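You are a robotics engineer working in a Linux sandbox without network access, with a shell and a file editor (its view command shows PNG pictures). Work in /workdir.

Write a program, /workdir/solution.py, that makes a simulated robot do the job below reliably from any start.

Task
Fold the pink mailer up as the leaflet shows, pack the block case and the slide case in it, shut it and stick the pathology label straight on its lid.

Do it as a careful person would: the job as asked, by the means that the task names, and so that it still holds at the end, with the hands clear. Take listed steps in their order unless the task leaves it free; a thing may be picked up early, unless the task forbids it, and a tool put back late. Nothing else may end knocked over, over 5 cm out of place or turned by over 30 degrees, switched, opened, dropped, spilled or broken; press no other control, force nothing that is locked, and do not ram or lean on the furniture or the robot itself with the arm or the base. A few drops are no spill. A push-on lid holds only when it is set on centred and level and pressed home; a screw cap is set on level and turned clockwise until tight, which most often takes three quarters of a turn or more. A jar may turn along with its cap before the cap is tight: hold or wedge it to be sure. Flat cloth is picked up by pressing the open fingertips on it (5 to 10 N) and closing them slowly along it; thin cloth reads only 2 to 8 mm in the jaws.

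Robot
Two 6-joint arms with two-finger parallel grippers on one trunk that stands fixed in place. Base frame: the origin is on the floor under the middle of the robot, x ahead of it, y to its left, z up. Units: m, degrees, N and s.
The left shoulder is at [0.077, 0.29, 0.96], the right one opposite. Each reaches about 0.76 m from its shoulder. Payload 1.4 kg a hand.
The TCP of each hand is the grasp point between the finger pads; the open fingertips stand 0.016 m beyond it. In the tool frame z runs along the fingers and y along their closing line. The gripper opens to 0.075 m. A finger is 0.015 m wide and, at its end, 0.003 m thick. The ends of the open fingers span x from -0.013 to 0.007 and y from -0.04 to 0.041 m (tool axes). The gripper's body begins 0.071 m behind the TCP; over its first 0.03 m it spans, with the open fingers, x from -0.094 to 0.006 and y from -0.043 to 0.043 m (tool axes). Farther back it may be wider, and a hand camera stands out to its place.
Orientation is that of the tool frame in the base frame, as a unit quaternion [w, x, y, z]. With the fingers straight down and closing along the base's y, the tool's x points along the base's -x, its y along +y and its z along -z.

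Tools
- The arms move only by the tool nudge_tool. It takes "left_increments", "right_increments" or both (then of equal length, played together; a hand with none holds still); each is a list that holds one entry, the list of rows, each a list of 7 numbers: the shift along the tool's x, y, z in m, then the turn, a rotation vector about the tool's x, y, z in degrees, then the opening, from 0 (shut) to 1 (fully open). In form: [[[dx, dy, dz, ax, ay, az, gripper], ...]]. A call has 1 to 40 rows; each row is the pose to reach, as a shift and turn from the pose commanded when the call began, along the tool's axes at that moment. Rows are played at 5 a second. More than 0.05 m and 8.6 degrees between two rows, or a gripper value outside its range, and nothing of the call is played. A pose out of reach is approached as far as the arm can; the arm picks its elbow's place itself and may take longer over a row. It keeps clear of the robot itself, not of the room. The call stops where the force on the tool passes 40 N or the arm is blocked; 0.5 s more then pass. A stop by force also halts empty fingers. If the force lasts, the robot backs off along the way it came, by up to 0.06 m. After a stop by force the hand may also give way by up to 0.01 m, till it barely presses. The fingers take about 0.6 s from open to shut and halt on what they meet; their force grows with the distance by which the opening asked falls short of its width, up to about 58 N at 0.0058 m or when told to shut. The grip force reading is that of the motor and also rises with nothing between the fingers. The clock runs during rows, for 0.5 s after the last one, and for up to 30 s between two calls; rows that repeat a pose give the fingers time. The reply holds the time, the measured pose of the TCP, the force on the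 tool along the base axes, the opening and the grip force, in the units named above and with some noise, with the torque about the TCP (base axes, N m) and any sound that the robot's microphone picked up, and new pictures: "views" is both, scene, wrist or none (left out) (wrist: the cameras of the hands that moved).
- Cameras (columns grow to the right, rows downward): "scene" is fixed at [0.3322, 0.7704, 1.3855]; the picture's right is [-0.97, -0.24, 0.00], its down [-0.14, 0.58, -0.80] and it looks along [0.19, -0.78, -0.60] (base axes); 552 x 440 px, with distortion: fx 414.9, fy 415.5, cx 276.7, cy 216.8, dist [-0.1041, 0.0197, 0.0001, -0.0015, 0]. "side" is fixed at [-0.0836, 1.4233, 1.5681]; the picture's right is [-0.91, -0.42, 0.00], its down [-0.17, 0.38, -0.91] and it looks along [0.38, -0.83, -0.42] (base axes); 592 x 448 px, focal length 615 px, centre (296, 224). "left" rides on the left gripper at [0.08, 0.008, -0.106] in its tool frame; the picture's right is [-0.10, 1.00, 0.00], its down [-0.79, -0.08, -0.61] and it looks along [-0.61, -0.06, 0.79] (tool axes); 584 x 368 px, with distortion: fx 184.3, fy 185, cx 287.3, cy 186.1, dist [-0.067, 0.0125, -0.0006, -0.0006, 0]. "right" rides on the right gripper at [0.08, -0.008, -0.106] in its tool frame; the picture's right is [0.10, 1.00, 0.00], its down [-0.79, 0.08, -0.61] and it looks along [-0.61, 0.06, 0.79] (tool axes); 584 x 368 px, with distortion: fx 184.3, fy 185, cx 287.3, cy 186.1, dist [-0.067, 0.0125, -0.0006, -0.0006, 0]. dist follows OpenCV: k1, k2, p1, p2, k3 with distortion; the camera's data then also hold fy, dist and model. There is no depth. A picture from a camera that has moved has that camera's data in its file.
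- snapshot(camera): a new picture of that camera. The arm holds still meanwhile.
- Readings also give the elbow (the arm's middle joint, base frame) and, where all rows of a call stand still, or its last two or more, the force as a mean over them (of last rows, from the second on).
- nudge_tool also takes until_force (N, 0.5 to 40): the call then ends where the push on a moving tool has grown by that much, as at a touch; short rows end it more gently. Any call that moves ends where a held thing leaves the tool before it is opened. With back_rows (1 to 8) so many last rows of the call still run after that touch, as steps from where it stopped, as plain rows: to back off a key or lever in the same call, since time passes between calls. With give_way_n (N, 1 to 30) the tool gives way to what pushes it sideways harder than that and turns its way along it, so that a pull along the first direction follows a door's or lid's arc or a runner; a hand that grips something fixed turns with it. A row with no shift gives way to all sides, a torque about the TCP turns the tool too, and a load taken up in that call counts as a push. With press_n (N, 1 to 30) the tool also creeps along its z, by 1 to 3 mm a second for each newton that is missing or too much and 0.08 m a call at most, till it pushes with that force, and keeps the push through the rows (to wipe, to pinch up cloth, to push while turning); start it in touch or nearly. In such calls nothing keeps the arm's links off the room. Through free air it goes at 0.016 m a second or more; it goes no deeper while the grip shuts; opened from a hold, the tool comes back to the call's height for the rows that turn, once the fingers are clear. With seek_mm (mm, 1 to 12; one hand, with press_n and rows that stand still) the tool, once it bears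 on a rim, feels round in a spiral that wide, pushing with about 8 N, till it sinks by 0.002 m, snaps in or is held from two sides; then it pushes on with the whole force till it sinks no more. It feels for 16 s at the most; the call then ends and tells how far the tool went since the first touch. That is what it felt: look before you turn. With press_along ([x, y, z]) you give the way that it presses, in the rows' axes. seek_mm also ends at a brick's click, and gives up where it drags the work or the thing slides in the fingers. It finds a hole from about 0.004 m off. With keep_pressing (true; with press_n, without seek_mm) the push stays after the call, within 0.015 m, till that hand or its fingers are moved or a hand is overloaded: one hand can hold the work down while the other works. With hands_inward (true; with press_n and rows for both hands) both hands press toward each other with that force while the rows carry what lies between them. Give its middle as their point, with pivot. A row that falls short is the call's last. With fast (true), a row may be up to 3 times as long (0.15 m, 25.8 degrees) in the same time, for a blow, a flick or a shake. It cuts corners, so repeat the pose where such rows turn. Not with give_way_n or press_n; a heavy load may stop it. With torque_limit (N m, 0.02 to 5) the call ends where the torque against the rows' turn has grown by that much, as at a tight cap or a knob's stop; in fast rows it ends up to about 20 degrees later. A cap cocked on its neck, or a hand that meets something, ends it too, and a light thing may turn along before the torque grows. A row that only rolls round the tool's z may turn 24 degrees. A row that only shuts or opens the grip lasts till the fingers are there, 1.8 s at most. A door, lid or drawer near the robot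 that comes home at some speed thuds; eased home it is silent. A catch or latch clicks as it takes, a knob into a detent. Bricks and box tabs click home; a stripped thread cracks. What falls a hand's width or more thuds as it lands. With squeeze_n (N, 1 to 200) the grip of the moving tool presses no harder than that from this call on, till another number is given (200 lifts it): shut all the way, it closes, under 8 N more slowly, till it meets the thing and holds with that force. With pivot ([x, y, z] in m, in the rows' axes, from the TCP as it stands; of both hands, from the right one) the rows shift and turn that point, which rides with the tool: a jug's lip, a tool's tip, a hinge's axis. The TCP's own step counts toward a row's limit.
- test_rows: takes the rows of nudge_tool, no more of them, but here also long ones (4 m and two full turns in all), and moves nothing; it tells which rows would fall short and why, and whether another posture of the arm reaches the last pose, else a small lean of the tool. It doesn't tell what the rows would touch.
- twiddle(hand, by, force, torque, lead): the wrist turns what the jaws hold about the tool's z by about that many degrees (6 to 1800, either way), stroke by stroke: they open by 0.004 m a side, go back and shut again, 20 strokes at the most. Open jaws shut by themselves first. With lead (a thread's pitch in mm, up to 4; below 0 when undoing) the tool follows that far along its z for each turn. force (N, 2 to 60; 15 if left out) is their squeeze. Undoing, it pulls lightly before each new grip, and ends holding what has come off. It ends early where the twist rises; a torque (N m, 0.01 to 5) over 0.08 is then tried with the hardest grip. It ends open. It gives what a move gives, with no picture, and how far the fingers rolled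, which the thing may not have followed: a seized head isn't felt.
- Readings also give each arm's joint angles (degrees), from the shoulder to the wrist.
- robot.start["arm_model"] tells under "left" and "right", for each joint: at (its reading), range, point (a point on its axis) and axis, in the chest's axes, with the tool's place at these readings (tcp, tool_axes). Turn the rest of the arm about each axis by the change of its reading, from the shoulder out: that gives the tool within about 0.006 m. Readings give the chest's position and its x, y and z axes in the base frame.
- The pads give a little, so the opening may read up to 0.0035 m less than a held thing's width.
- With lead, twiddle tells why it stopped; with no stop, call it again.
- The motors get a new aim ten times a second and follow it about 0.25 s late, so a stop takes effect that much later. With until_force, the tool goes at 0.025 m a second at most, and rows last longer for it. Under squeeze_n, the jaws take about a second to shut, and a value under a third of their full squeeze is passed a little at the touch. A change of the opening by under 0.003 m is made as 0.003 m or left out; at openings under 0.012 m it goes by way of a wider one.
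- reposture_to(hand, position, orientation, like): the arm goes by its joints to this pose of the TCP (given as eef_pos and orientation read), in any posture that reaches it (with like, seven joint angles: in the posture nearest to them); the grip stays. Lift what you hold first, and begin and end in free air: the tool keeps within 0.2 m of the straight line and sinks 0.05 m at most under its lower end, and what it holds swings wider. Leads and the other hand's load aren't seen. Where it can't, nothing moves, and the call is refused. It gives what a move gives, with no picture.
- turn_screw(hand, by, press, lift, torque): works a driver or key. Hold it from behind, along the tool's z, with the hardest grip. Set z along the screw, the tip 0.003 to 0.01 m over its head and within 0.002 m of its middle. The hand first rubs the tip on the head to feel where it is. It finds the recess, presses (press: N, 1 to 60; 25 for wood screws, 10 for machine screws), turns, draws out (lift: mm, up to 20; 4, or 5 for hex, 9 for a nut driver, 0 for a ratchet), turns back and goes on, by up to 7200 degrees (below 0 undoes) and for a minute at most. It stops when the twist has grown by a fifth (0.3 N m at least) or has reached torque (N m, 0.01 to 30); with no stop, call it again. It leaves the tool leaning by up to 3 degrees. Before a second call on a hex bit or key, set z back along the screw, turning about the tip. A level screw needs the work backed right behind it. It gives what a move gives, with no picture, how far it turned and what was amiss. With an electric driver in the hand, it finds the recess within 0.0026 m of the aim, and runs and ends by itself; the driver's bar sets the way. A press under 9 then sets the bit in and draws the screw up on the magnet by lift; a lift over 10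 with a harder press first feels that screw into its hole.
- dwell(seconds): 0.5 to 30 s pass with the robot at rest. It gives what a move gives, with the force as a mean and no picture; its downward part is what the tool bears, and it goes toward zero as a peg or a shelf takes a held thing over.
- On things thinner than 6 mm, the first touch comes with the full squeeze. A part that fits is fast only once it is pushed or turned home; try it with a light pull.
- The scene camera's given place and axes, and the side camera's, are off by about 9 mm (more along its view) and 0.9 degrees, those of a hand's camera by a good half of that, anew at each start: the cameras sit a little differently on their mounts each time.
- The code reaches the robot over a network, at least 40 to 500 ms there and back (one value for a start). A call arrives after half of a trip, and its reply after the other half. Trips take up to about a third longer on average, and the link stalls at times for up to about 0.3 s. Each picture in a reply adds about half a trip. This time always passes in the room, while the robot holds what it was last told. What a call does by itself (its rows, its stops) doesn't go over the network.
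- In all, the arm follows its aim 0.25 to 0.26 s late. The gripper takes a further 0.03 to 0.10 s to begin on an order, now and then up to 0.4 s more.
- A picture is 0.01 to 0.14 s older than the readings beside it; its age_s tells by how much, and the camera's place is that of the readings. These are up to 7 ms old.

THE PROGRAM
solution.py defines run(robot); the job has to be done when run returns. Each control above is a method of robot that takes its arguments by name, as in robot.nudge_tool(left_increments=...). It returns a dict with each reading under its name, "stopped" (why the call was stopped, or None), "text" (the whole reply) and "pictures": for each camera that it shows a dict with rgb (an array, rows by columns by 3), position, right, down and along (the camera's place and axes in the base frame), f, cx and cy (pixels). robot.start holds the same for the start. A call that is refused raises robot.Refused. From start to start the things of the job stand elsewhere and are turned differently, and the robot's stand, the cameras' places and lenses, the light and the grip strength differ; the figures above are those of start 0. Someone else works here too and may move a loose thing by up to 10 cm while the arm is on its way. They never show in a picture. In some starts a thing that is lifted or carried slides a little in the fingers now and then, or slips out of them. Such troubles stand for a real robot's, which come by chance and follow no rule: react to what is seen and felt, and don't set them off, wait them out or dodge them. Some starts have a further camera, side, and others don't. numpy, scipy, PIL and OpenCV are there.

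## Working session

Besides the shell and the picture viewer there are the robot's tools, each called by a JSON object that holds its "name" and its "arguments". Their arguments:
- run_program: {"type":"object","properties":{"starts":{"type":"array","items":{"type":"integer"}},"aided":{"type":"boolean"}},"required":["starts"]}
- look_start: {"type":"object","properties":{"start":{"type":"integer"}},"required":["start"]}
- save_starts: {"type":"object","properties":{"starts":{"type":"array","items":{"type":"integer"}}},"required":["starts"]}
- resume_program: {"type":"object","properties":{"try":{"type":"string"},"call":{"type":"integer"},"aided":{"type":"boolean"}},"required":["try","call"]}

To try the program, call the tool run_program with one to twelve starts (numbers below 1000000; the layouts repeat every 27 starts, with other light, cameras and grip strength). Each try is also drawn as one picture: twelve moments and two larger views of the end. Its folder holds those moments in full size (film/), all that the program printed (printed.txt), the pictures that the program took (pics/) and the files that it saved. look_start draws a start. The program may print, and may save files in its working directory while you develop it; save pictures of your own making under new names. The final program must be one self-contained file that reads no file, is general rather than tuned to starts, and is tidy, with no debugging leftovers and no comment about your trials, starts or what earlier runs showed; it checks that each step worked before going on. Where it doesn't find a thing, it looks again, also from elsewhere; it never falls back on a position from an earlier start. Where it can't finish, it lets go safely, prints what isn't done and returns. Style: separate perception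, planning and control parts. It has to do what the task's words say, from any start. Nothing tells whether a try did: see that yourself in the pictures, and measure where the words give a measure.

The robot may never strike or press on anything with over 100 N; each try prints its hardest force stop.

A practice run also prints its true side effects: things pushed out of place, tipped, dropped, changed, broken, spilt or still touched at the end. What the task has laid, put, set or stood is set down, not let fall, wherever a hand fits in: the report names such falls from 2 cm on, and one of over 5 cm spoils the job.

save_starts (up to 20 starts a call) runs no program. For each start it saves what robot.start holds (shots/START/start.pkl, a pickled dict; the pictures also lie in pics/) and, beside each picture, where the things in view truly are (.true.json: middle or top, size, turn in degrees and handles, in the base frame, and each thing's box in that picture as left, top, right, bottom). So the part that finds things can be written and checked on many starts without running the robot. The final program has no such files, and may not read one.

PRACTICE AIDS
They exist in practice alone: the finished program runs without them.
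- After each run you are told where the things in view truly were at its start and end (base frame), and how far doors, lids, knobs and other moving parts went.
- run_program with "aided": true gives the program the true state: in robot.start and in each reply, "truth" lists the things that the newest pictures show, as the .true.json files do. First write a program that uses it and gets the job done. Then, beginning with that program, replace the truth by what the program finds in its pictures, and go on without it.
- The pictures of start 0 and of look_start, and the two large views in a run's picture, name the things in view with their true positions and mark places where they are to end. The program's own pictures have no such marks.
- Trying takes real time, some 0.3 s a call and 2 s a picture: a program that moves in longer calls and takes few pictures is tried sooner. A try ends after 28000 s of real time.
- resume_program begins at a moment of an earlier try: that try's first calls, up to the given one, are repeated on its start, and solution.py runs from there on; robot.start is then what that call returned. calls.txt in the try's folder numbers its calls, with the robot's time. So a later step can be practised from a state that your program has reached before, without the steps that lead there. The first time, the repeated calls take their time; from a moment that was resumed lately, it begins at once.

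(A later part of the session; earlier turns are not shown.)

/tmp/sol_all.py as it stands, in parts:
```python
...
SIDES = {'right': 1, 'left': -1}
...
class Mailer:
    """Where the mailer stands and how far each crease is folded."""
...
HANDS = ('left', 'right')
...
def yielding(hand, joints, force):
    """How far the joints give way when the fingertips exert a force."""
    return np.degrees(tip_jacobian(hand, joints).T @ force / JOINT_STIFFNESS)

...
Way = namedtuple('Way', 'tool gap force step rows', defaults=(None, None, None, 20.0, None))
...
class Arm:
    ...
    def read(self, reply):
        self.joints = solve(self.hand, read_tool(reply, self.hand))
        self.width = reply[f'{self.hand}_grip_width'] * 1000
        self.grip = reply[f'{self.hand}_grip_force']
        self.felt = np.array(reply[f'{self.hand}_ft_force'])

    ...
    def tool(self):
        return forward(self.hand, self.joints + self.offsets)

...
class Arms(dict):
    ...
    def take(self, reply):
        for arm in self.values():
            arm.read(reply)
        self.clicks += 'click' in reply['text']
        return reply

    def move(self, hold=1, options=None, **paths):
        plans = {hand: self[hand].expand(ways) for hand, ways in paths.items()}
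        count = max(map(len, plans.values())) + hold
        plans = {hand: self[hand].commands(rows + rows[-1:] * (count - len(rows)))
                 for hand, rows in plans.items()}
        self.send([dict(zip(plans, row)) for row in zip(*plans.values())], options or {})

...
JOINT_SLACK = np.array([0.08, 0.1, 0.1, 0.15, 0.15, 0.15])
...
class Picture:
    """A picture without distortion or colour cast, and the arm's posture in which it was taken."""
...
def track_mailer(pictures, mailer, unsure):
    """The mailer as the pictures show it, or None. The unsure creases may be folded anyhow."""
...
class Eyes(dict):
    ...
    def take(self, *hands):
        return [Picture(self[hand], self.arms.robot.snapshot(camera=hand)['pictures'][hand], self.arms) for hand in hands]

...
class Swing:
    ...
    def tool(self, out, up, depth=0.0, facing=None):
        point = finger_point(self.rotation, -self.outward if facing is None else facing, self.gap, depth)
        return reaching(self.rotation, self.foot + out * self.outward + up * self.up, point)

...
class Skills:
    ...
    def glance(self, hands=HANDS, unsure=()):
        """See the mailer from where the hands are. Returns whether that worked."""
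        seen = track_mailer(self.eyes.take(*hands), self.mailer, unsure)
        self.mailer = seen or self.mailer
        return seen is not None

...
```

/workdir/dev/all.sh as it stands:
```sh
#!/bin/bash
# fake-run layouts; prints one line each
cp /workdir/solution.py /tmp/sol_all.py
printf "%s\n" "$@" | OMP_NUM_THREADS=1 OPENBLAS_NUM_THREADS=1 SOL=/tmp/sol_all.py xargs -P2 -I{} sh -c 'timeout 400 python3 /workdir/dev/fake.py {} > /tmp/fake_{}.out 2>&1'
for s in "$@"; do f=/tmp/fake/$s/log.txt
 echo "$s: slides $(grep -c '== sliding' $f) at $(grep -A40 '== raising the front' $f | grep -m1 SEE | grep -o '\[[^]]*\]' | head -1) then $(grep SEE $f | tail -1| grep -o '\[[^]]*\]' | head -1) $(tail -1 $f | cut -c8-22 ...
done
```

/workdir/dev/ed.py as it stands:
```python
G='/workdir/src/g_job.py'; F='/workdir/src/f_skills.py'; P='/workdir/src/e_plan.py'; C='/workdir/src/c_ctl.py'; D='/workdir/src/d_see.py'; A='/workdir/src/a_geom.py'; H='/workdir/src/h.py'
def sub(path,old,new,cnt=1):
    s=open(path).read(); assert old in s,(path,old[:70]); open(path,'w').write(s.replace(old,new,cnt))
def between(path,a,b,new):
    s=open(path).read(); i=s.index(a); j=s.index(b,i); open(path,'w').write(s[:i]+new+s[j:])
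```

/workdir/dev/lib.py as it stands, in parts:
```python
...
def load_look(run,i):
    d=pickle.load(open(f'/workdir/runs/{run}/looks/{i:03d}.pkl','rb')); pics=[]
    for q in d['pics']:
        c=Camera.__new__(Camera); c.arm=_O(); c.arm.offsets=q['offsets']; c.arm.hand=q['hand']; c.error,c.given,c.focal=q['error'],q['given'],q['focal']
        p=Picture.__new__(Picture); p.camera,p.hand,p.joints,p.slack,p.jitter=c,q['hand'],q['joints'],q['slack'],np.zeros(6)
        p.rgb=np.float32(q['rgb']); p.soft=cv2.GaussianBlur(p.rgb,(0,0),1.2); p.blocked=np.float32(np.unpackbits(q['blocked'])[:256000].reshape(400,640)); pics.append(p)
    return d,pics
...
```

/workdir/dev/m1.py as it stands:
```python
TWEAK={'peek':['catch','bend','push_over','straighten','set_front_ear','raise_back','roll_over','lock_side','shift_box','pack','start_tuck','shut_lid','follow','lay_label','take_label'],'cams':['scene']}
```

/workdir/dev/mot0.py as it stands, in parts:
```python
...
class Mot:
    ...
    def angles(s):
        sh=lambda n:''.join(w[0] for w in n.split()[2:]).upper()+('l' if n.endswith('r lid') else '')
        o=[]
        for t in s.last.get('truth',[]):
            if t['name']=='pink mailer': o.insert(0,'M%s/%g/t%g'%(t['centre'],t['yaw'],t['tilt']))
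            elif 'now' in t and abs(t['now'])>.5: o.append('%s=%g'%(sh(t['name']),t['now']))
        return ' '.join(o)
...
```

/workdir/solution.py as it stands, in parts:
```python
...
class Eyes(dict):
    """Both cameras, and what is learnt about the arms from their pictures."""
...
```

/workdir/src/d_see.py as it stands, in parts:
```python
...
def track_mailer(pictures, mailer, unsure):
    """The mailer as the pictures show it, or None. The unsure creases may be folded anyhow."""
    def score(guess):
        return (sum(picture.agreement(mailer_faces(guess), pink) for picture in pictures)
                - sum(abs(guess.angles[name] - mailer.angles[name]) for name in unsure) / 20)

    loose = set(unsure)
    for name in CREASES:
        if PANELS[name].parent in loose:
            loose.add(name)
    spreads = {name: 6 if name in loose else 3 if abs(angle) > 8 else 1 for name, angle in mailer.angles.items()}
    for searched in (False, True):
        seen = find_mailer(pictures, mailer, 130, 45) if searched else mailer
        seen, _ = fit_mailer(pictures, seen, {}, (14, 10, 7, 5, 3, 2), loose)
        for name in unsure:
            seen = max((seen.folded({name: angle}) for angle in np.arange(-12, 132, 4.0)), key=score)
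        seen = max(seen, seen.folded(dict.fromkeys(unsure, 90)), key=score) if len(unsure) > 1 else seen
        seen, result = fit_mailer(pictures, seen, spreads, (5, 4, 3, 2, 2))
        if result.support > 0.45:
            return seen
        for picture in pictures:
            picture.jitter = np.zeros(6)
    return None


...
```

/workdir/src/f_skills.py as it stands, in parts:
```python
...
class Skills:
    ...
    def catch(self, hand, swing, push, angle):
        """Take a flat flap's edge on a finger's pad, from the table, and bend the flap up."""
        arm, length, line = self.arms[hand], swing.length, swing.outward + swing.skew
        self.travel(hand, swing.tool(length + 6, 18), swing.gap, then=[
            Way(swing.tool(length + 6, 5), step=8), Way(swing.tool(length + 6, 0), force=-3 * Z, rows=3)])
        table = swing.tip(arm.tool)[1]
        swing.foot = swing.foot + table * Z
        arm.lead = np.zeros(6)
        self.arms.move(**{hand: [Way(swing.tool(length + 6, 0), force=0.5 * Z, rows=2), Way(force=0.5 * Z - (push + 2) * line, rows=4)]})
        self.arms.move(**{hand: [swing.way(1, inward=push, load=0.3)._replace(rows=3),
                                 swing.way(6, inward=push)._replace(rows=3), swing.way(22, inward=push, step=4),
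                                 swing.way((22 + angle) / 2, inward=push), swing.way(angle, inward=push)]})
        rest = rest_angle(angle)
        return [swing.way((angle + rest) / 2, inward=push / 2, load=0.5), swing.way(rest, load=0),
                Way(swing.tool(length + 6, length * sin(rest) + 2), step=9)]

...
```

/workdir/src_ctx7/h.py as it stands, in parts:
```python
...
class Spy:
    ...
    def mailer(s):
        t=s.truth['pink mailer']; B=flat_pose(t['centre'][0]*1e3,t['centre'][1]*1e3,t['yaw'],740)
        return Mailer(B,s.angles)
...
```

View /workdir/v/a.png

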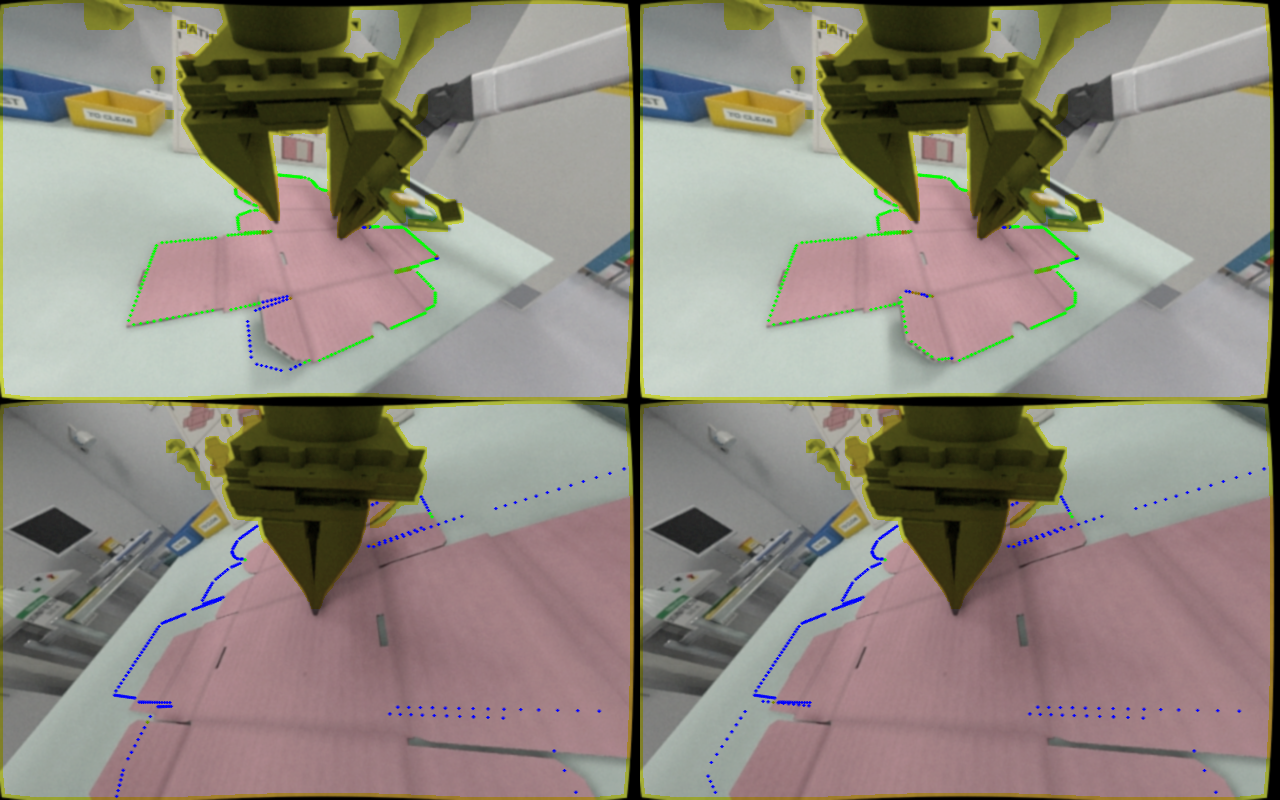

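```bash
cd /workdir && cat > dev/trk.py <<'E'
# re-run the tracker on stored looks: trk.py MODE RUN..
exec(open('/workdir/dev/lib.py').read())
from multiprocessing import Pool
SH=lambda n:{'front':'F','back':'B','lid':'Lid','tuck':'Tk'}.get(n,''.join(w[0] for w in n.split()).upper())
def one(a):
    run,i=a; d,pics=load_look(run,i)
    if d['kind']!='mailer' or not d['unsure']: return
    out=[]
    for mode in MODES:
        d,pics=load_look(run,i)
        if mode=='free': pics=[p for p in pics if (p.slack-JOINT_SLACK).max()<1e-3] or pics
        m=track_mailer(pics,Mailer(d['place'],d['angles']),d['unsure'])
        out.append(None if m is None else {n:m.angles[n]-d['true_angles'][n] for n in d['fresh']})
    return run,i,d['unsure'],out
MODES=sys.argv[1].split(',')
jobs=[(r,i) for r in sys.argv[2:] for i in range(len(os.listdir(f'/workdir/runs/{r}/looks')))]
with Pool(2) as p: res=[r for r in p.map(one,jobs,1) if r]
for k,mode in enumerate(MODES):
    e=[99 if r[3][k] is None else max(map(abs,r[3][k].values()),default=0) for r in res]; print(mode,len(e),'median %.1f'%np.median(e),'>5:',sum(x>5 for x in e),'>9:',sum(x>9 for x in e))
for run,i,u,out in res:
    if any(o is None or max(map(abs,o.values()),default=0)>7 for o in out): print(run,i,[SH(n) for n in u],' | '.join('NONE' if o is None else ' '.join('%s%+.0f'%(SH(n),v) for n,v in o.items() if abs(v)>4) for o in out))
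E
time OMP_NUM_THREADS=1 OPENBLAS_NUM_THREADS=1 python3 dev/trk.py all,free 069_start{0,1,2,4,8,17} 059_start20 064_start20 065_start20 066_start20 067_start20
```

```text
all 154 median 5.3 >5: 81 >9: 50
free 154 median 3.1 >5: 57 >9: 24
069_start0 13 ['LFE'] LFE-28 | 
069_start0 14 ['LFE'] LFE-43 | 
069_start0 15 ['LFE'] LFE-45 | 
069_start0 16 ['LFE'] LFE-47 | 
069_start0 17 ['LFE'] LFE-48 | 
069_start0 18 ['LFE'] LFE-48 | 
069_start1 27 ['F', 'LFE'] NONE | 
069_start1 28 ['F', 'LFE'] NONE | 
069_start2 24 ['LBE'] NONE | 
069_start2 25 ['LBE'] LBE-52 | 
069_start2 26 ['LBE'] NONE | 
069_start2 27 ['LBE'] LBE-52 | 
069_start2 28 ['LBE'] NONE | 
069_start2 29 ['LBE'] LBE-53 | 
069_start2 30 ['LBE'] NONE | 
069_start2 31 ['LBE'] LBE-54 | 
069_start2 32 ['LBE'] NONE | 
069_start2 33 ['LBE'] LBE-54 | 
069_start8 20 ['LFE'] LFE-36 | 
069_start8 21 ['LFE'] LFE-44 | 
069_start8 22 ['LFE'] LFE-47 | 
069_start8 23 ['LFE'] LFE-40 | 
069_start8 24 ['LFE'] LFE-40 | 
059_start20 62 ['LO', 'LT'] RI-7 | RI-7
059_start20 68 ['LO', 'LT'] RT+4 RI-7 | RI-6
059_start20 69 ['LO', 'LT'] RT+6 RI-8 | RT+5 RI-7
059_start20 70 ['LO', 'LT'] RT+6 RI-9 | RT+5 RI-8
059_start20 71 ['LO', 'LT'] RT+7 RBE-4 RI-10 | RT+6 RI-9
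059_start20 72 ['LO', 'LT'] RT+8 RBE-5 RI-11 | RT+7 RBE-5 RI-10
059_start20 73 ['LO', 'LT', 'LI'] RT+7 F+4 | RT+7 F+4
059_start20 75 ['LO', 'LT'] RT+7 RBE-10 RI-10 | RT+7 F+4 RBE-7 RI-9
059_start20 76 ['LO', 'LT'] RT+7 RBE-11 RI-10 | RT+7 RBE-10 RI-9
059_start20 77 ['LO', 'LT'] RT+8 RBE-11 RI-11 | RT+7 RBE-11 RI-10
059_start20 78 ['LO', 'LT'] RT+8 RBE-12 RI-12 | RT+8 RBE-11 RI-11
059_start20 79 ['LO', 'LT'] RT+9 RBE-12 RI-12 | RT+8 RBE-12 RI-11
059_start20 80 ['LO', 'LT'] RT+9 RBE-12 RI-13 | RT+9 RBE-12 RI-12
059_start20 81 ['LO', 'LT'] RT+9 RBE-12 RI-13 | RT+9 RBE-12 RI-12
059_start20 82 ['LO', 'LT', 'LI'] LI-4 RT+9 LT+5 | LI-4 RT+9 LT+5
059_start20 84 ['LO', 'LT'] RT+9 RBE-12 RI-12 | RT+9 F+4 RBE-13 RI-11
059_start20 85 ['LO', 'LT'] RT+10 RBE-11 RI-12 | RT+9 RBE-12 RI-12
059_start20 86 ['LO', 'LT'] RT+10 RBE-11 RI-13 | RT+10 RBE-11 RI-12
059_start20 87 ['LO', 'LT'] RT+10 RBE-12 RI-13 | RT+10 RBE-11 RI-12
059_start20 88 ['LO', 'LT'] RT+10 RBE-12 RI-13 | RT+10 RBE-12 RI-13
059_start20 89 ['LO', 'LT'] RT+11 RBE-12 RI-14 | RT+11 RBE-12 RI-13
059_start20 90 ['LO', 'LT'] RT+11 RBE-12 RI-14 | RT+11 RBE-12 RI-13
059_start20 91 ['LO', 'LT', 'LI'] LI-5 RT+10 F+4 LT+6 | LI-5 RT+10 F+4 LT+6
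059_start20 93 ['LO', 'LT'] RT+10 RBE-13 RI-13 | RT+10 RBE-13 RI-12
059_start20 94 ['LO', 'LT'] RT+11 RBE-13 RI-14 | RT+10 RBE-13 RI-13
059_start20 95 ['LO', 'LT'] RT+11 RBE-13 RI-15 | RT+11 RBE-13 RI-14
059_start20 96 ['LO', 'LT'] RT+11 RBE-13 RI-15 | RT+12 RBE-13 RI-14
059_start20 97 ['LO', 'LT'] RT+12 RBE-13 RI-15 | RT+12 RBE-13 RI-14
059_start20 98 ['LO', 'LT'] RT+12 RBE-13 RI-14 | RT+12 RBE-13 RI-14
059_start20 99 ['LO', 'LT'] RT+12 RBE-12 RI-15 | RT+12 RBE-13 RI-14
059_start20 100 ['LO', 'LT', 'LI'] LI-5 RT+11 LT+6 | LI-5 RT+11 LT+6
065_start20 5 ['Tk'] RI-8 | RT+5 RI-5
065_start20 6 ['RW'] RI-8 | RI-8
065_start20 7 ['RW'] RI-7 | RI-7
065_start20 13 ['Lid', 'Tk'] LI+6 RT-11 RW-39 LT+4 RI+9 | LI+6 RT-11 RW-39 LT+4 RI+9
066_start20 0 ['RW'] RI-8 | RI-8
067_start20 3 ['Lid', 'Tk'] LI+4 LW+7 LT+5 Tk+6 RI-5 | LI+4 LW+7 LT+5 Tk+6 RI-5
067_start20 5 ['Lid', 'Tk'] LI+5 LW+8 F+4 LT+4 Tk+7 RI-5 | LI+5 LW+8 F+4 LT+4 Tk+7 RI-5
real	4m22.231s
user	8m27.218s
sys	0m4.271s
```

```bash
cd /workdir && grep -n "slack\|\.take(\|glance(" src/*.py | cut -c1-170; sed -n '/^def fit_mailer/,/^def track_mailer/p' src/d_see.py; sed -n '/^class Eyes/,$p' src/d_see.py
```

```text
src/c_ctl.py:106:        """Play rows to their end. A stop makes both arms go slack, so an idle one is then ordered anew."""
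src/c_ctl.py:131:        reply = self.take(self.robot.nudge_tool(**increments, **options))
src/c_ctl.py:183:        self.take(self.robot.dwell(seconds=seconds))
src/d_see.py:177:        self.slack = JOINT_SLACK + 0.3 * abs(yielding(arm.hand, self.joints, arm.force))
src/d_see.py:291:def fit(pictures, make, spread, colour, radii, slack=0.0):
src/d_see.py:294:    spread = np.r_[spread, np.ravel([picture.slack + slack for picture in pictures])]
src/d_see.py:338:def fit_mailer(pictures, mailer, spreads, radii, skip=(), slack=0.0):
src/d_see.py:345:                 [15, 15, 1, 5, *spreads.values()], pink, radii, slack)
src/d_see.py:474:                                      (24, 18, 14, 10, 7, 4, 3, 2), slack=OFFSET_SPREAD)
src/d_see.py:484:                       np.ravel([picture.slack for _, picture, _ in shots])]
src/f_skills.py:82:                pictures += self.eyes.take(hand)
src/f_skills.py:116:    def glance(self, hands=HANDS, unsure=()):
src/f_skills.py:118:        seen = track_mailer(self.eyes.take(*hands), self.mailer, unsure)
src/f_skills.py:131:                if self.glance(unsure=list(expected)):
src/f_skills.py:142:            place = find_thing(self.eyes.take(hand), name, z)
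src/f_skills.py:178:        seen = track_mailer(self.eyes.take(*HANDS), self.mailer, ())
src/g_job.py:28:        if not self.glance() or max(apart(start, self.mailer.place)) > 12:
src/g_job.py:38:        if not self.glance():
src/g_job.py:298:            self.glance()
src/g_job.py:299:            seen = fit_thing(self.eyes.take(hand), name, arm.tool @ inverse(held))
src/g_job.py:324:            if lies_in(*self.eyes.take(hand), name, self.mailer):
src/g_job.py:431:        if fit_thing(self.eyes.take(hand), 'label', label).support < CLEARLY + 0.1:
src/g_job.py:456:        if not self.glance():
src/g_job.py:494:            seen = fit_thing(self.eyes.take(hand), 'label', place, tilt)
src/h.py:89:def pack_pic(p): return dict(hand=p.hand,joints=p.joints,slack=p.slack,rgb=np.uint8(np.clip(p.rgb+.5,0,255)),blocked=np.packbits(p.blocked>.5),offsets=p.camer
def fit_mailer(pictures, mailer, spreads, radii, skip=(), slack=0.0):
    """Fit the mailer's place, and the creases for which a spread is given."""
    def changed(values):
        angles = {name: mailer.angles[name] + value for name, value in zip(spreads, values[4:])}
        return Mailer(moved(mailer.place, values * (np.arange(len(values)) != 2)), {**mailer.angles, **angles})

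    result = fit(pictures, lambda values: mailer_faces(changed(values), skip),
                 [15, 15, 1, 5, *spreads.values()], pink, radii, slack)
    return changed(result.values), result


def track_mailer(pictures, mailer, unsure):
class Eyes(dict):
    """Both cameras, and what is learnt about the arms from their pictures."""

    def __init__(self, arms):
        super().__init__({hand: Camera(arms[hand], arms.robot.start) for hand in HANDS})
        self.arms = arms
        self.series, self.touches = [], []

    def take(self, *hands):
        return [Picture(self[hand], self.arms.robot.snapshot(camera=hand)['pictures'][hand], self.arms) for hand in hands]

    def note_touch(self, hand):
        """The shut fingers now press lightly on the flat blank."""
        self.touches.append((hand, self.arms[hand].joints))

    def calibrate(self, pictures, blank):
        """Learn the joints' offsets and the cameras' seats from one more series of pictures of the
        resting blank. Returns the blank, or None if the pictures contradict each other."""
        sightings, places = [], []
        for picture in pictures:
            seen, result = fit_mailer([picture], find_mailer([picture], blank, 56, 12), {},
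                                      (24, 18, 14, 10, 7, 4, 3, 2), slack=OFFSET_SPREAD)
            picture.jitter = np.zeros(6)
            if result.support > 0.55:
                sightings.append((picture, result.edges[0]))
                places.append(seen.place)
        if {picture.hand for picture, _ in sightings} != set(HANDS):
            return None
        series = self.series + [(places[0], sightings)]
        shots = [(index, *shot) for index, (_, sightings) in enumerate(series) for shot in sightings]
        spread = np.r_[np.tile(np.r_[OFFSET_SPREAD, MOUNT_SPREAD], 2), 2, np.tile((100, 100, 30), len(series)),
                       np.ravel([picture.slack for _, picture, _ in shots])]
        tips = hand_cloud(0.0)[hand_cloud(0.0)[:, 2] == TIP[2]]

        def unpack(values):
            arms, rise, blanks, jitters = np.split(values, (24, 25, 25 + 3 * len(series)))
            return (dict(zip(HANDS, arms.reshape(2, 2, 6))), jitters.reshape(-1, 6), [
                flat_pose(*place[:2, 3] + shift[:2], yaw_of(place) + shift[2], TABLE + rise[0])
                for (place, _), shift in zip(series, blanks.reshape(-1, 3))])

        def misses(values):
            arms, jitters, blanks = unpack(values)
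            heights = [apply(forward(hand, joints + arms[hand][0]), tips)[:, 2].min() for hand, joints in self.touches]
            return np.concatenate([0.3 * (np.array(heights) + 1 - CARD - blanks[0][2, 3])] + [
                picture.misses(edges, [Face(blanks[index], None, None)] * len(PANELS), picture.eye(jitter, *arms[picture.hand]))
                for (index, picture, edges), jitter in zip(shots, jitters)])

        values = np.zeros(len(spread))
        weights = np.concatenate([np.full(len(self.touches), 15), *(edges.weights for _, _, edges in shots)])
        for scale in (50, 3, 0.7):
            values = descend(misses, weights, values, spread, scale)
        arms, jitters, blanks = unpack(values)
        if abs(jitters / JOINT_SLACK).max() > 6:
            return None
        self.series = series
        for hand, camera in self.items():
            camera.arm.correct(arms[hand][0])
            camera.error = arms[hand][1]
        for (_, picture, _), jitter in zip(shots, jitters):
            picture.jitter = jitter
        return Mailer(blanks[-1])
```

```bash
cd /workdir && python3 - <<'E'
exec(open('dev/ed.py').read())
sub(D,"        self.slack = JOINT_SLACK + 0.3 * abs(yielding(arm.hand, self.joints, arm.force))\n","")
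sub(D,"spread = np.r_[spread, np.ravel([picture.slack + slack for picture in pictures])]","spread = np.r_[spread, np.tile(JOINT_SLACK + slack, len(pictures))]")
sub(D,"""np.tile((100, 100, 30), len(series)),
                       np.ravel([picture.slack for _, picture, _ in shots])]""","""np.tile((100, 100, 30), len(series)),
                       np.tile(JOINT_SLACK, len(shots))]""")
sub(D,"""    def take(self, *hands):
        return [Picture(""","""    def take(self, *hands):
        \"\"\"Pictures from some hands, or else from those that bear no load and so stand where they read.\"\"\"
        hands = hands or [hand for hand in HANDS if not self.arms[hand].force.any()]
        return [Picture(""")
sub(D,"""    spreads = {name: 6 if name in loose else 3 if abs(angle) > 8 else 1 for name, angle in mailer.angles.items()}
""","""    locked = {f'{side} {part}' for side in SIDES if mailer.angles[f'{side} inner'] > 80
              for part in ('outer', 'top', 'inner', 'front ear', 'back ear')} - loose
    spreads = {name: 6 if name in loose else 3 if abs(angle) > 8 else 1 for name, angle in mailer.angles.items() if name not in locked}
""")
sub(F,"""    def glance(self, hands=HANDS, unsure=()):
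        \"\"\"See the mailer from where the hands are. Returns whether that worked.\"\"\"
        seen = track_mailer(self.eyes.take(*hands), self.mailer, unsure)""","""    def glance(self, unsure=()):
        \"\"\"See the mailer from where the hands are. Returns whether that worked.\"\"\"
        seen = track_mailer(self.eyes.take(), self.mailer, unsure)""")
sub(F,"self.glance(unsure=list(expected))","self.glance(list(expected))")
sub(F,"track_mailer(self.eyes.take(*HANDS), self.mailer, ())","track_mailer(self.eyes.take(), self.mailer, ())")
sub(F,"""        self.arms.move(**{hand: [Way(swing.tool(length + 6, 0), force=0.5 * Z, rows=2), Way(force=0.5 * Z - (push + 2) * line, rows=4)]})
""","""        self.arms.move(**{hand: [Way(swing.tool(length + 6, 0), force=-3 * Z, rows=1), Way(force=-3 * Z - (push + 2) * line, rows=4),
                                 Way(force=-2 * Z - (push + 2) * line, rows=3)]})
""")
sub(H,"slack=p.slack,","slack=JOINT_SLACK,")
E
for s in 1 4 17; do echo "--- $s"; sed -n '/bending the front wall/,/folding the left front/p' runs/069_start$s/log.txt | grep "^==\|catch\|true\|FAIL\|bend\|push_over" | cut -c1-150 | head -44; done
```

```text
--- 1
== bending the front wall up | call 92 187s
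   true M(505 88 1|-95 t0) LFE=22 | err [-2.1 -11.5 -2.6]0.6  
   99 travel<catch L[-103 -89 10] e[-0.2 -5.1 1.2] F[0 0 9] w70.2 || LFE=22
   101 catch<start_front L[-101 -76 17] e[2.5 7.5 5.8] F[-2 -8 -1] w70.8 g3 || 
   103 catch<start_front L[-100 -48 56] e[3.1 -1.3 -8.7] F[-3 -8 -1] w70.5 R[30 24 -9] e[5.1 -0.2 -11.7] F[-1 0 27] w0.0 g41 || M(509 88|-97 t0) F=39 
   true M(509 88 1|-97 t0) F=16 LFE=30 | err [-1.2 -10.2 -2.6]0.8  
== sliding the blank into place | call 107 217s
   true M(509 88 2|-97 t0) F=16? LFE=30 | err [0.1 -11.5 -2.6]0.5  
   true M(512 90 2|-94 t0) F=16? LFE=30 | err [-0.8 -10.9 -2.6]0.9  
== raising the front wall | call 117 234s
   true M(512 90 2|-94 t0) F=16 LFE=30 | err [-3.2 -11.6 -2.6]1.0  
   124 travel<push_over L[-64 -111 14] e[-1.4 -4.9 -2.6] F[0 -4 -2] w0.0 g44 || F=21
   126 bend<push_over L[-65 -102 29] e[-3.9 -12.3 -6.4] F[-0 -6 -1] w0.0 g44 || F=36
   128 bend<push_over L[-66 -96 35] e[-5.5 -13.8 -5.2] F[-2 -8 1] w0.0 g44 || F=45
   130 bend<push_over L[-66 -81 46] e[-6.4 -5.7 2.1] F[-2 -8 4] w0.0 g43 || F=72
   132 bend<push_over L[-58 -33 63] e[0.1 25.6 14.0] F[-1 -9 2] w0.0 g43 R[52 25 -10] e[2.5 1.1 -12.7] F[3 -0 27] w0.0 g41 || M(522 94|-99 t0) F=97
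   135 push_over<push_front L[-71 -109 56] e[-2.8 1.2 -1.2] F[1 1 -1] w0.0 g44 || F=52
   true M(522 94 1|-100 t0) F=52 LFE=29 | err [0.1 -10.5 -2.6]1.2  
== sliding the blank into place | call 138 265s
   true M(522 94 2|-100 t0) F=52 LFE=29 | err [0.4 -11.9 -2.6]1.0  
   true M(469 59 2|-95 t0) F=52 LFE=29 | err [0.7 -12.1 -2.6]0.8  
== sliding the blank into place | call 148 282s
   true M(469 59 2|-95 t0) F=52? LFE=29 | err [-1.3 -12.0 -2.6]0.7  
   true M(456 52 2|-93 t0) F=52 LFE=29 | err [-0.1 -11.4 -2.6]0.7  
== straightening the left front ear | call 157 293s
   true M(456 52 2|-93 t0) F=52 LFE=29 | err [-1.8 -12.6 -2.6]0.7  
   true M(455 51 1|-92 t0) F=52 LFE=-3 | err [0.4 -12.8 -2.6]0.1  
== folding the front wall | call 178 339s
   true M(455 51 1|-92 t0) F=52 LFE=-3 | err [-1.0 -10.7 -2.6]0.3  
   186 travel<push_over L[-61 -73 43] e[-1.0 3.8 -0.1] F[-1 -4 -0] w0.0 g38 || F=70
   188 bend<push_over L[-58 -46 50] e[-0.6 9.8 0.6] F[-2 -5 0] w0.0 g38 || F=98
   190 bend<push_over L[-58 -27 42] e[-3.8 2.1 -1.0] F[-1 -5 3] w0.0 g37 || F=125
   192 bend<push_over L[-57 -18 33] e[-4.9 -3.6 3.7] F[-2 -7 8] w0.0 g38 || F=141 RFE=-11 LFE=-13
   194 bend<push_over L[-57 -17 32] e[-4.9 -4.1 4.3] F[-2 -5 8] w0.0 g38 || RFE=-16 LFE=-18
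   196 bend<push_over L[-57 -16 31] e[-5.0 -3.3 3.5] F[-2 -7 10] w0.0 g38 || F=144 RFE=-20 LFE=-22
   198 bend<push_over L[-57 -16 30] e[-5.0 -2.8 3.0] F[-1 -5 8] w0.0 g38 || RFE=-23
   201 push_over<push_front L[-67 -82 78] e[-1.3 1.1 0.0] F[0 1 -1] w0.0 g38 || F=86 RFE=-11 LFE=-4
   true M(455 51 1|-92 t0) F=86 RFE=-11 LFE=-4 | err [-3.2 -10.5 -2.6]0.4  
== folding the left front ear | call 204 380s
--- 4
== bending the front wall up | call 92 189s
   95 travel<catch L[-107 -90 9] e[-3.8 -6.3 0.4] F[-1 -2 11] w69.6 || LFE=18
   97 catch<start_front L[-96 -76 14] e[6.8 7.9 4.1] F[-1 -7 -1] w70.3 || 
   99 catch<start_front L[-79 -9 81] e[24.3 38.6 16.8] F[-0 -0 1] w70.0 || M(403 94|-86 t0)
   true M(403 94 1|-86 t0) LFE=19 | err [2.0 11.2 -3.6]-0.6  LFE=-3
== bending the front wall up | call 103 210s
   106 travel<catch L[-107 -89 9] e[-3.6 -5.2 0.1] F[1 -1 9] w69.6 || 
   108 catch<start_front L[-97 -76 15] e[5.9 7.3 5.2] F[-3 -6 -1] w70.3 || 
   110 catch<start_front L[-81 -8 79] e[21.8 38.8 15.9] F[-0 -1 -1] w70.0 || 
   true M(405 94 1|-87 t0) LFE=19 | err [1.4 11.1 -3.6]-0.7  LFE=-3
== bending the front wall up | call 114 230s
   117 travel<catch L[-106 -90 9] e[-3.2 -6.5 0.2] F[-0 -1 10] w69.6 || 
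   119 catch<start_front L[-97 -76 14] e[6.5 8.0 3.7] F[-2 -6 -2] w70.3 g3 || 
   121 catch<start_front L[-99 -43 61] e[3.7 4.6 -2.5] F[-1 -7 -0] w70.3 || M(407 95|-89 t0) F=54 LFE=37
   true M(407 95 1|-89 t0) F=25 LFE=19 | err [1.2 11.1 -3.6]0.2  
== raising the front wall | call 125 250s
   129 travel<push_over L[-64 -101 25] e[-1.8 -0.0 0.1] F[-1 -2 -2] w0.0 g40 || F=39
   131 bend<push_over L[-64 -81 41] e[-3.9 1.3 0.5] F[-1 -6 -0] w0.0 g39 || F=63
   133 bend<push_over L[-63 -53 49] e[-5.5 6.4 0.4] F[-2 -6 0] w0.0 g39 || F=90
   136 push_over<push_front L[-67 -109 58] e[1.4 1.7 1.4] F[-0 -0 -0] w0.0 g40 || F=48
   true M(407 95 1|-89 t0) F=48 LFE=19 | err [0.7 10.3 -3.6]0.0  
== straightening the left front ear | call 139 269s
   true M(406 95 1|-88 t0) F=48 | err [1.3 10.4 -3.6]-0.6  
== folding the front wall | call 150 288s
   true M(406 95 2|-88 t0) F=48 | err [4.9 11.7 -3.6]-0.9  
   158 travel<push_over L[-63 -76 42] e[-2.9 4.8 0.5] F[-1 -3 2] w0.0 g41 || F=67
   160 bend<push_over L[-59 -50 50] e[-0.9 9.2 1.1] F[-2 -5 -1] w0.0 g41 || F=93
   162 bend<push_over L[-58 -28 44] e[-4.2 4.4 -0.5] F[-1 -4 2] w0.0 g41 || F=119
   164 bend<push_over L[-58 -16 34] e[-6.0 -0.6 3.2] F[-2 -5 7] w0.0 g41 || F=138 RFE=-6 LFE=-7
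   166 bend<push_over L[-58 -14 31] e[-6.1 -0.7 4.2] F[-3 -6 10] w0.0 g41 || F=143 RFE=-15 LFE=-17
   168 bend<push_over L[-58 -13 31] e[-6.1 -0.4 3.8] F[-1 -5 8] w0.0 g41 || RFE=-18 LFE=-20
   171 push_over<push_front L[-64 -82 79] e[1.1 1.0 0.7] F[-0 -0 -1] w0.0 g41 || F=85 RFE=-9 LFE=-3
   true M(406 96 1|-88 t0) F=85 RFE=-9 LFE=-3 | err [2.3 10.6 -3.6]-0.9  
== folding the left front ear | call 174 325s
--- 17
== bending the front wall up | call 108 258s
   111 travel<catch L[-108 -88 10] e[-5.0 -4.2 0.7] F[0 -0 7] w69.8 || LFE=18
   113 catch<start_front L[-99 -76 14] e[4.5 7.6 3.7] F[-3 -6 -1] w70.6 || 
   115 catch<start_front L[-100 -47 59] e[2.8 0.5 -4.7] F[-3 -5 -0] w70.6 || F=51 LFE=34
   true M(429 38 1|-87 t0) F=24 LFE=18 | err [0.7 -2.3 -2.1]0.0  
== raising the front wall | call 119 284s
   123 travel<push_over L[-65 -104 23] e[-2.5 -2.8 -1.3] F[-0 -3 -3] w0.0 g39 || F=36
   125 bend<push_over L[-65 -88 38] e[-4.3 -5.5 -1.8] F[-0 -5 0] w0.0 g38 || F=56
   127 bend<push_over L[-64 -59 49] e[-4.9 7.4 1.9] F[-2 -5 -0] w0.0 g39 || F=85
   129 bend<push_over L[-61 -48 50] e[-4.3 5.7 0.8] F[-1 -5 -0] w0.0 g38 || F=97
   132 push_over<push_front L[-69 -110 58] e[-0.7 0.8 1.2] F[1 1 0] w0.0 g38 || F=53
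   true M(429 38 1|-87 t0) F=53 LFE=18 | err [1.5 -1.7 -2.1]-0.0  
== sliding the blank into place | call 135 313s
   true M(429 38 2|-87 t0) F=53? LFE=18 | err [1.8 -3.9 -2.1]-0.1  
   true M(423 43 2|-88 t0) F=53 LFE=18 | err [1.5 -2.6 -2.1]-0.2  
== straightening the left front ear | call 145 332s
   true M(423 43 2|-88 t0) F=53 LFE=18 | err [0.3 -3.7 -2.1]-0.2  
   true M(423 43 1|-88 t0) F=53 LFE=-4 | err [0.9 -1.8 -2.1]0.2  
== folding the front wall | call 159 363s
   true M(423 43 2|-88 t0) F=53 LFE=-4 | err [2.0 -2.9 -2.1]-0.0  
   167 travel<push_over L[-63 -74 43] e[-3.0 2.0 -1.0] F[-1 -2 0] w0.0 g35 || F=71
   169 bend<push_over L[-58 -46 51] e[-0.6 9.6 1.6] F[-1 -5 -1] w0.0 g35 || F=100
   171 bend<push_over L[-57 -26 43] e[-3.7 3.4 0.2] F[-3 -4 2] w0.0 g36 || F=125
   173 bend<push_over L[-57 -16 33] e[-5.2 -2.2 4.4] F[-1 -5 8] w0.0 g35 || F=142 RFE=-14 LFE=-15
   175 bend<push_over L[-57 -15 32] e[-5.1 -1.9 4.8] F[-1 -6 8] w0.0 g35 || RFE=-18 LFE=-20
   177 bend<push_over L[-57 -14 31] e[-4.9 -1.1 3.5] F[-1 -5 8] w0.0 g34 || RFE=-21
   179 bend<push_over L[-57 -14 31] e[-4.8 -1.0 3.5] F[-1 -5 9] w0.0 g35 || F=144 LFE=-23
   182 push_over<push_front L[-66 -81 79] e[-0.1 1.7 1.2] F[-0 -0 -1] w0.0 g36 || F=86 RFE=-11 LFE=-5
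   true M(423 43 1|-88 t0) F=86 RFE=-11 LFE=-5 | err [1.3 -2.1 -2.1]-0.0  
== folding the left front ear | call 185 414s
```

```bash
cd /workdir
./mk dev/m1.py; dev/all.sh 20 2 | cut -c1-200
```

```text
20: slides 2 at [413.0 70.0 -90.0] then [410.0 20.0 -90.0] call 430 800s M   0!
2: slides 2 at [413.0 175.0 -90.0] then [410.0 70.0 -90.0] call 431 783s M   1  FAILURE there is no room for the hands choose<fit_beside<back_up; 0!
```

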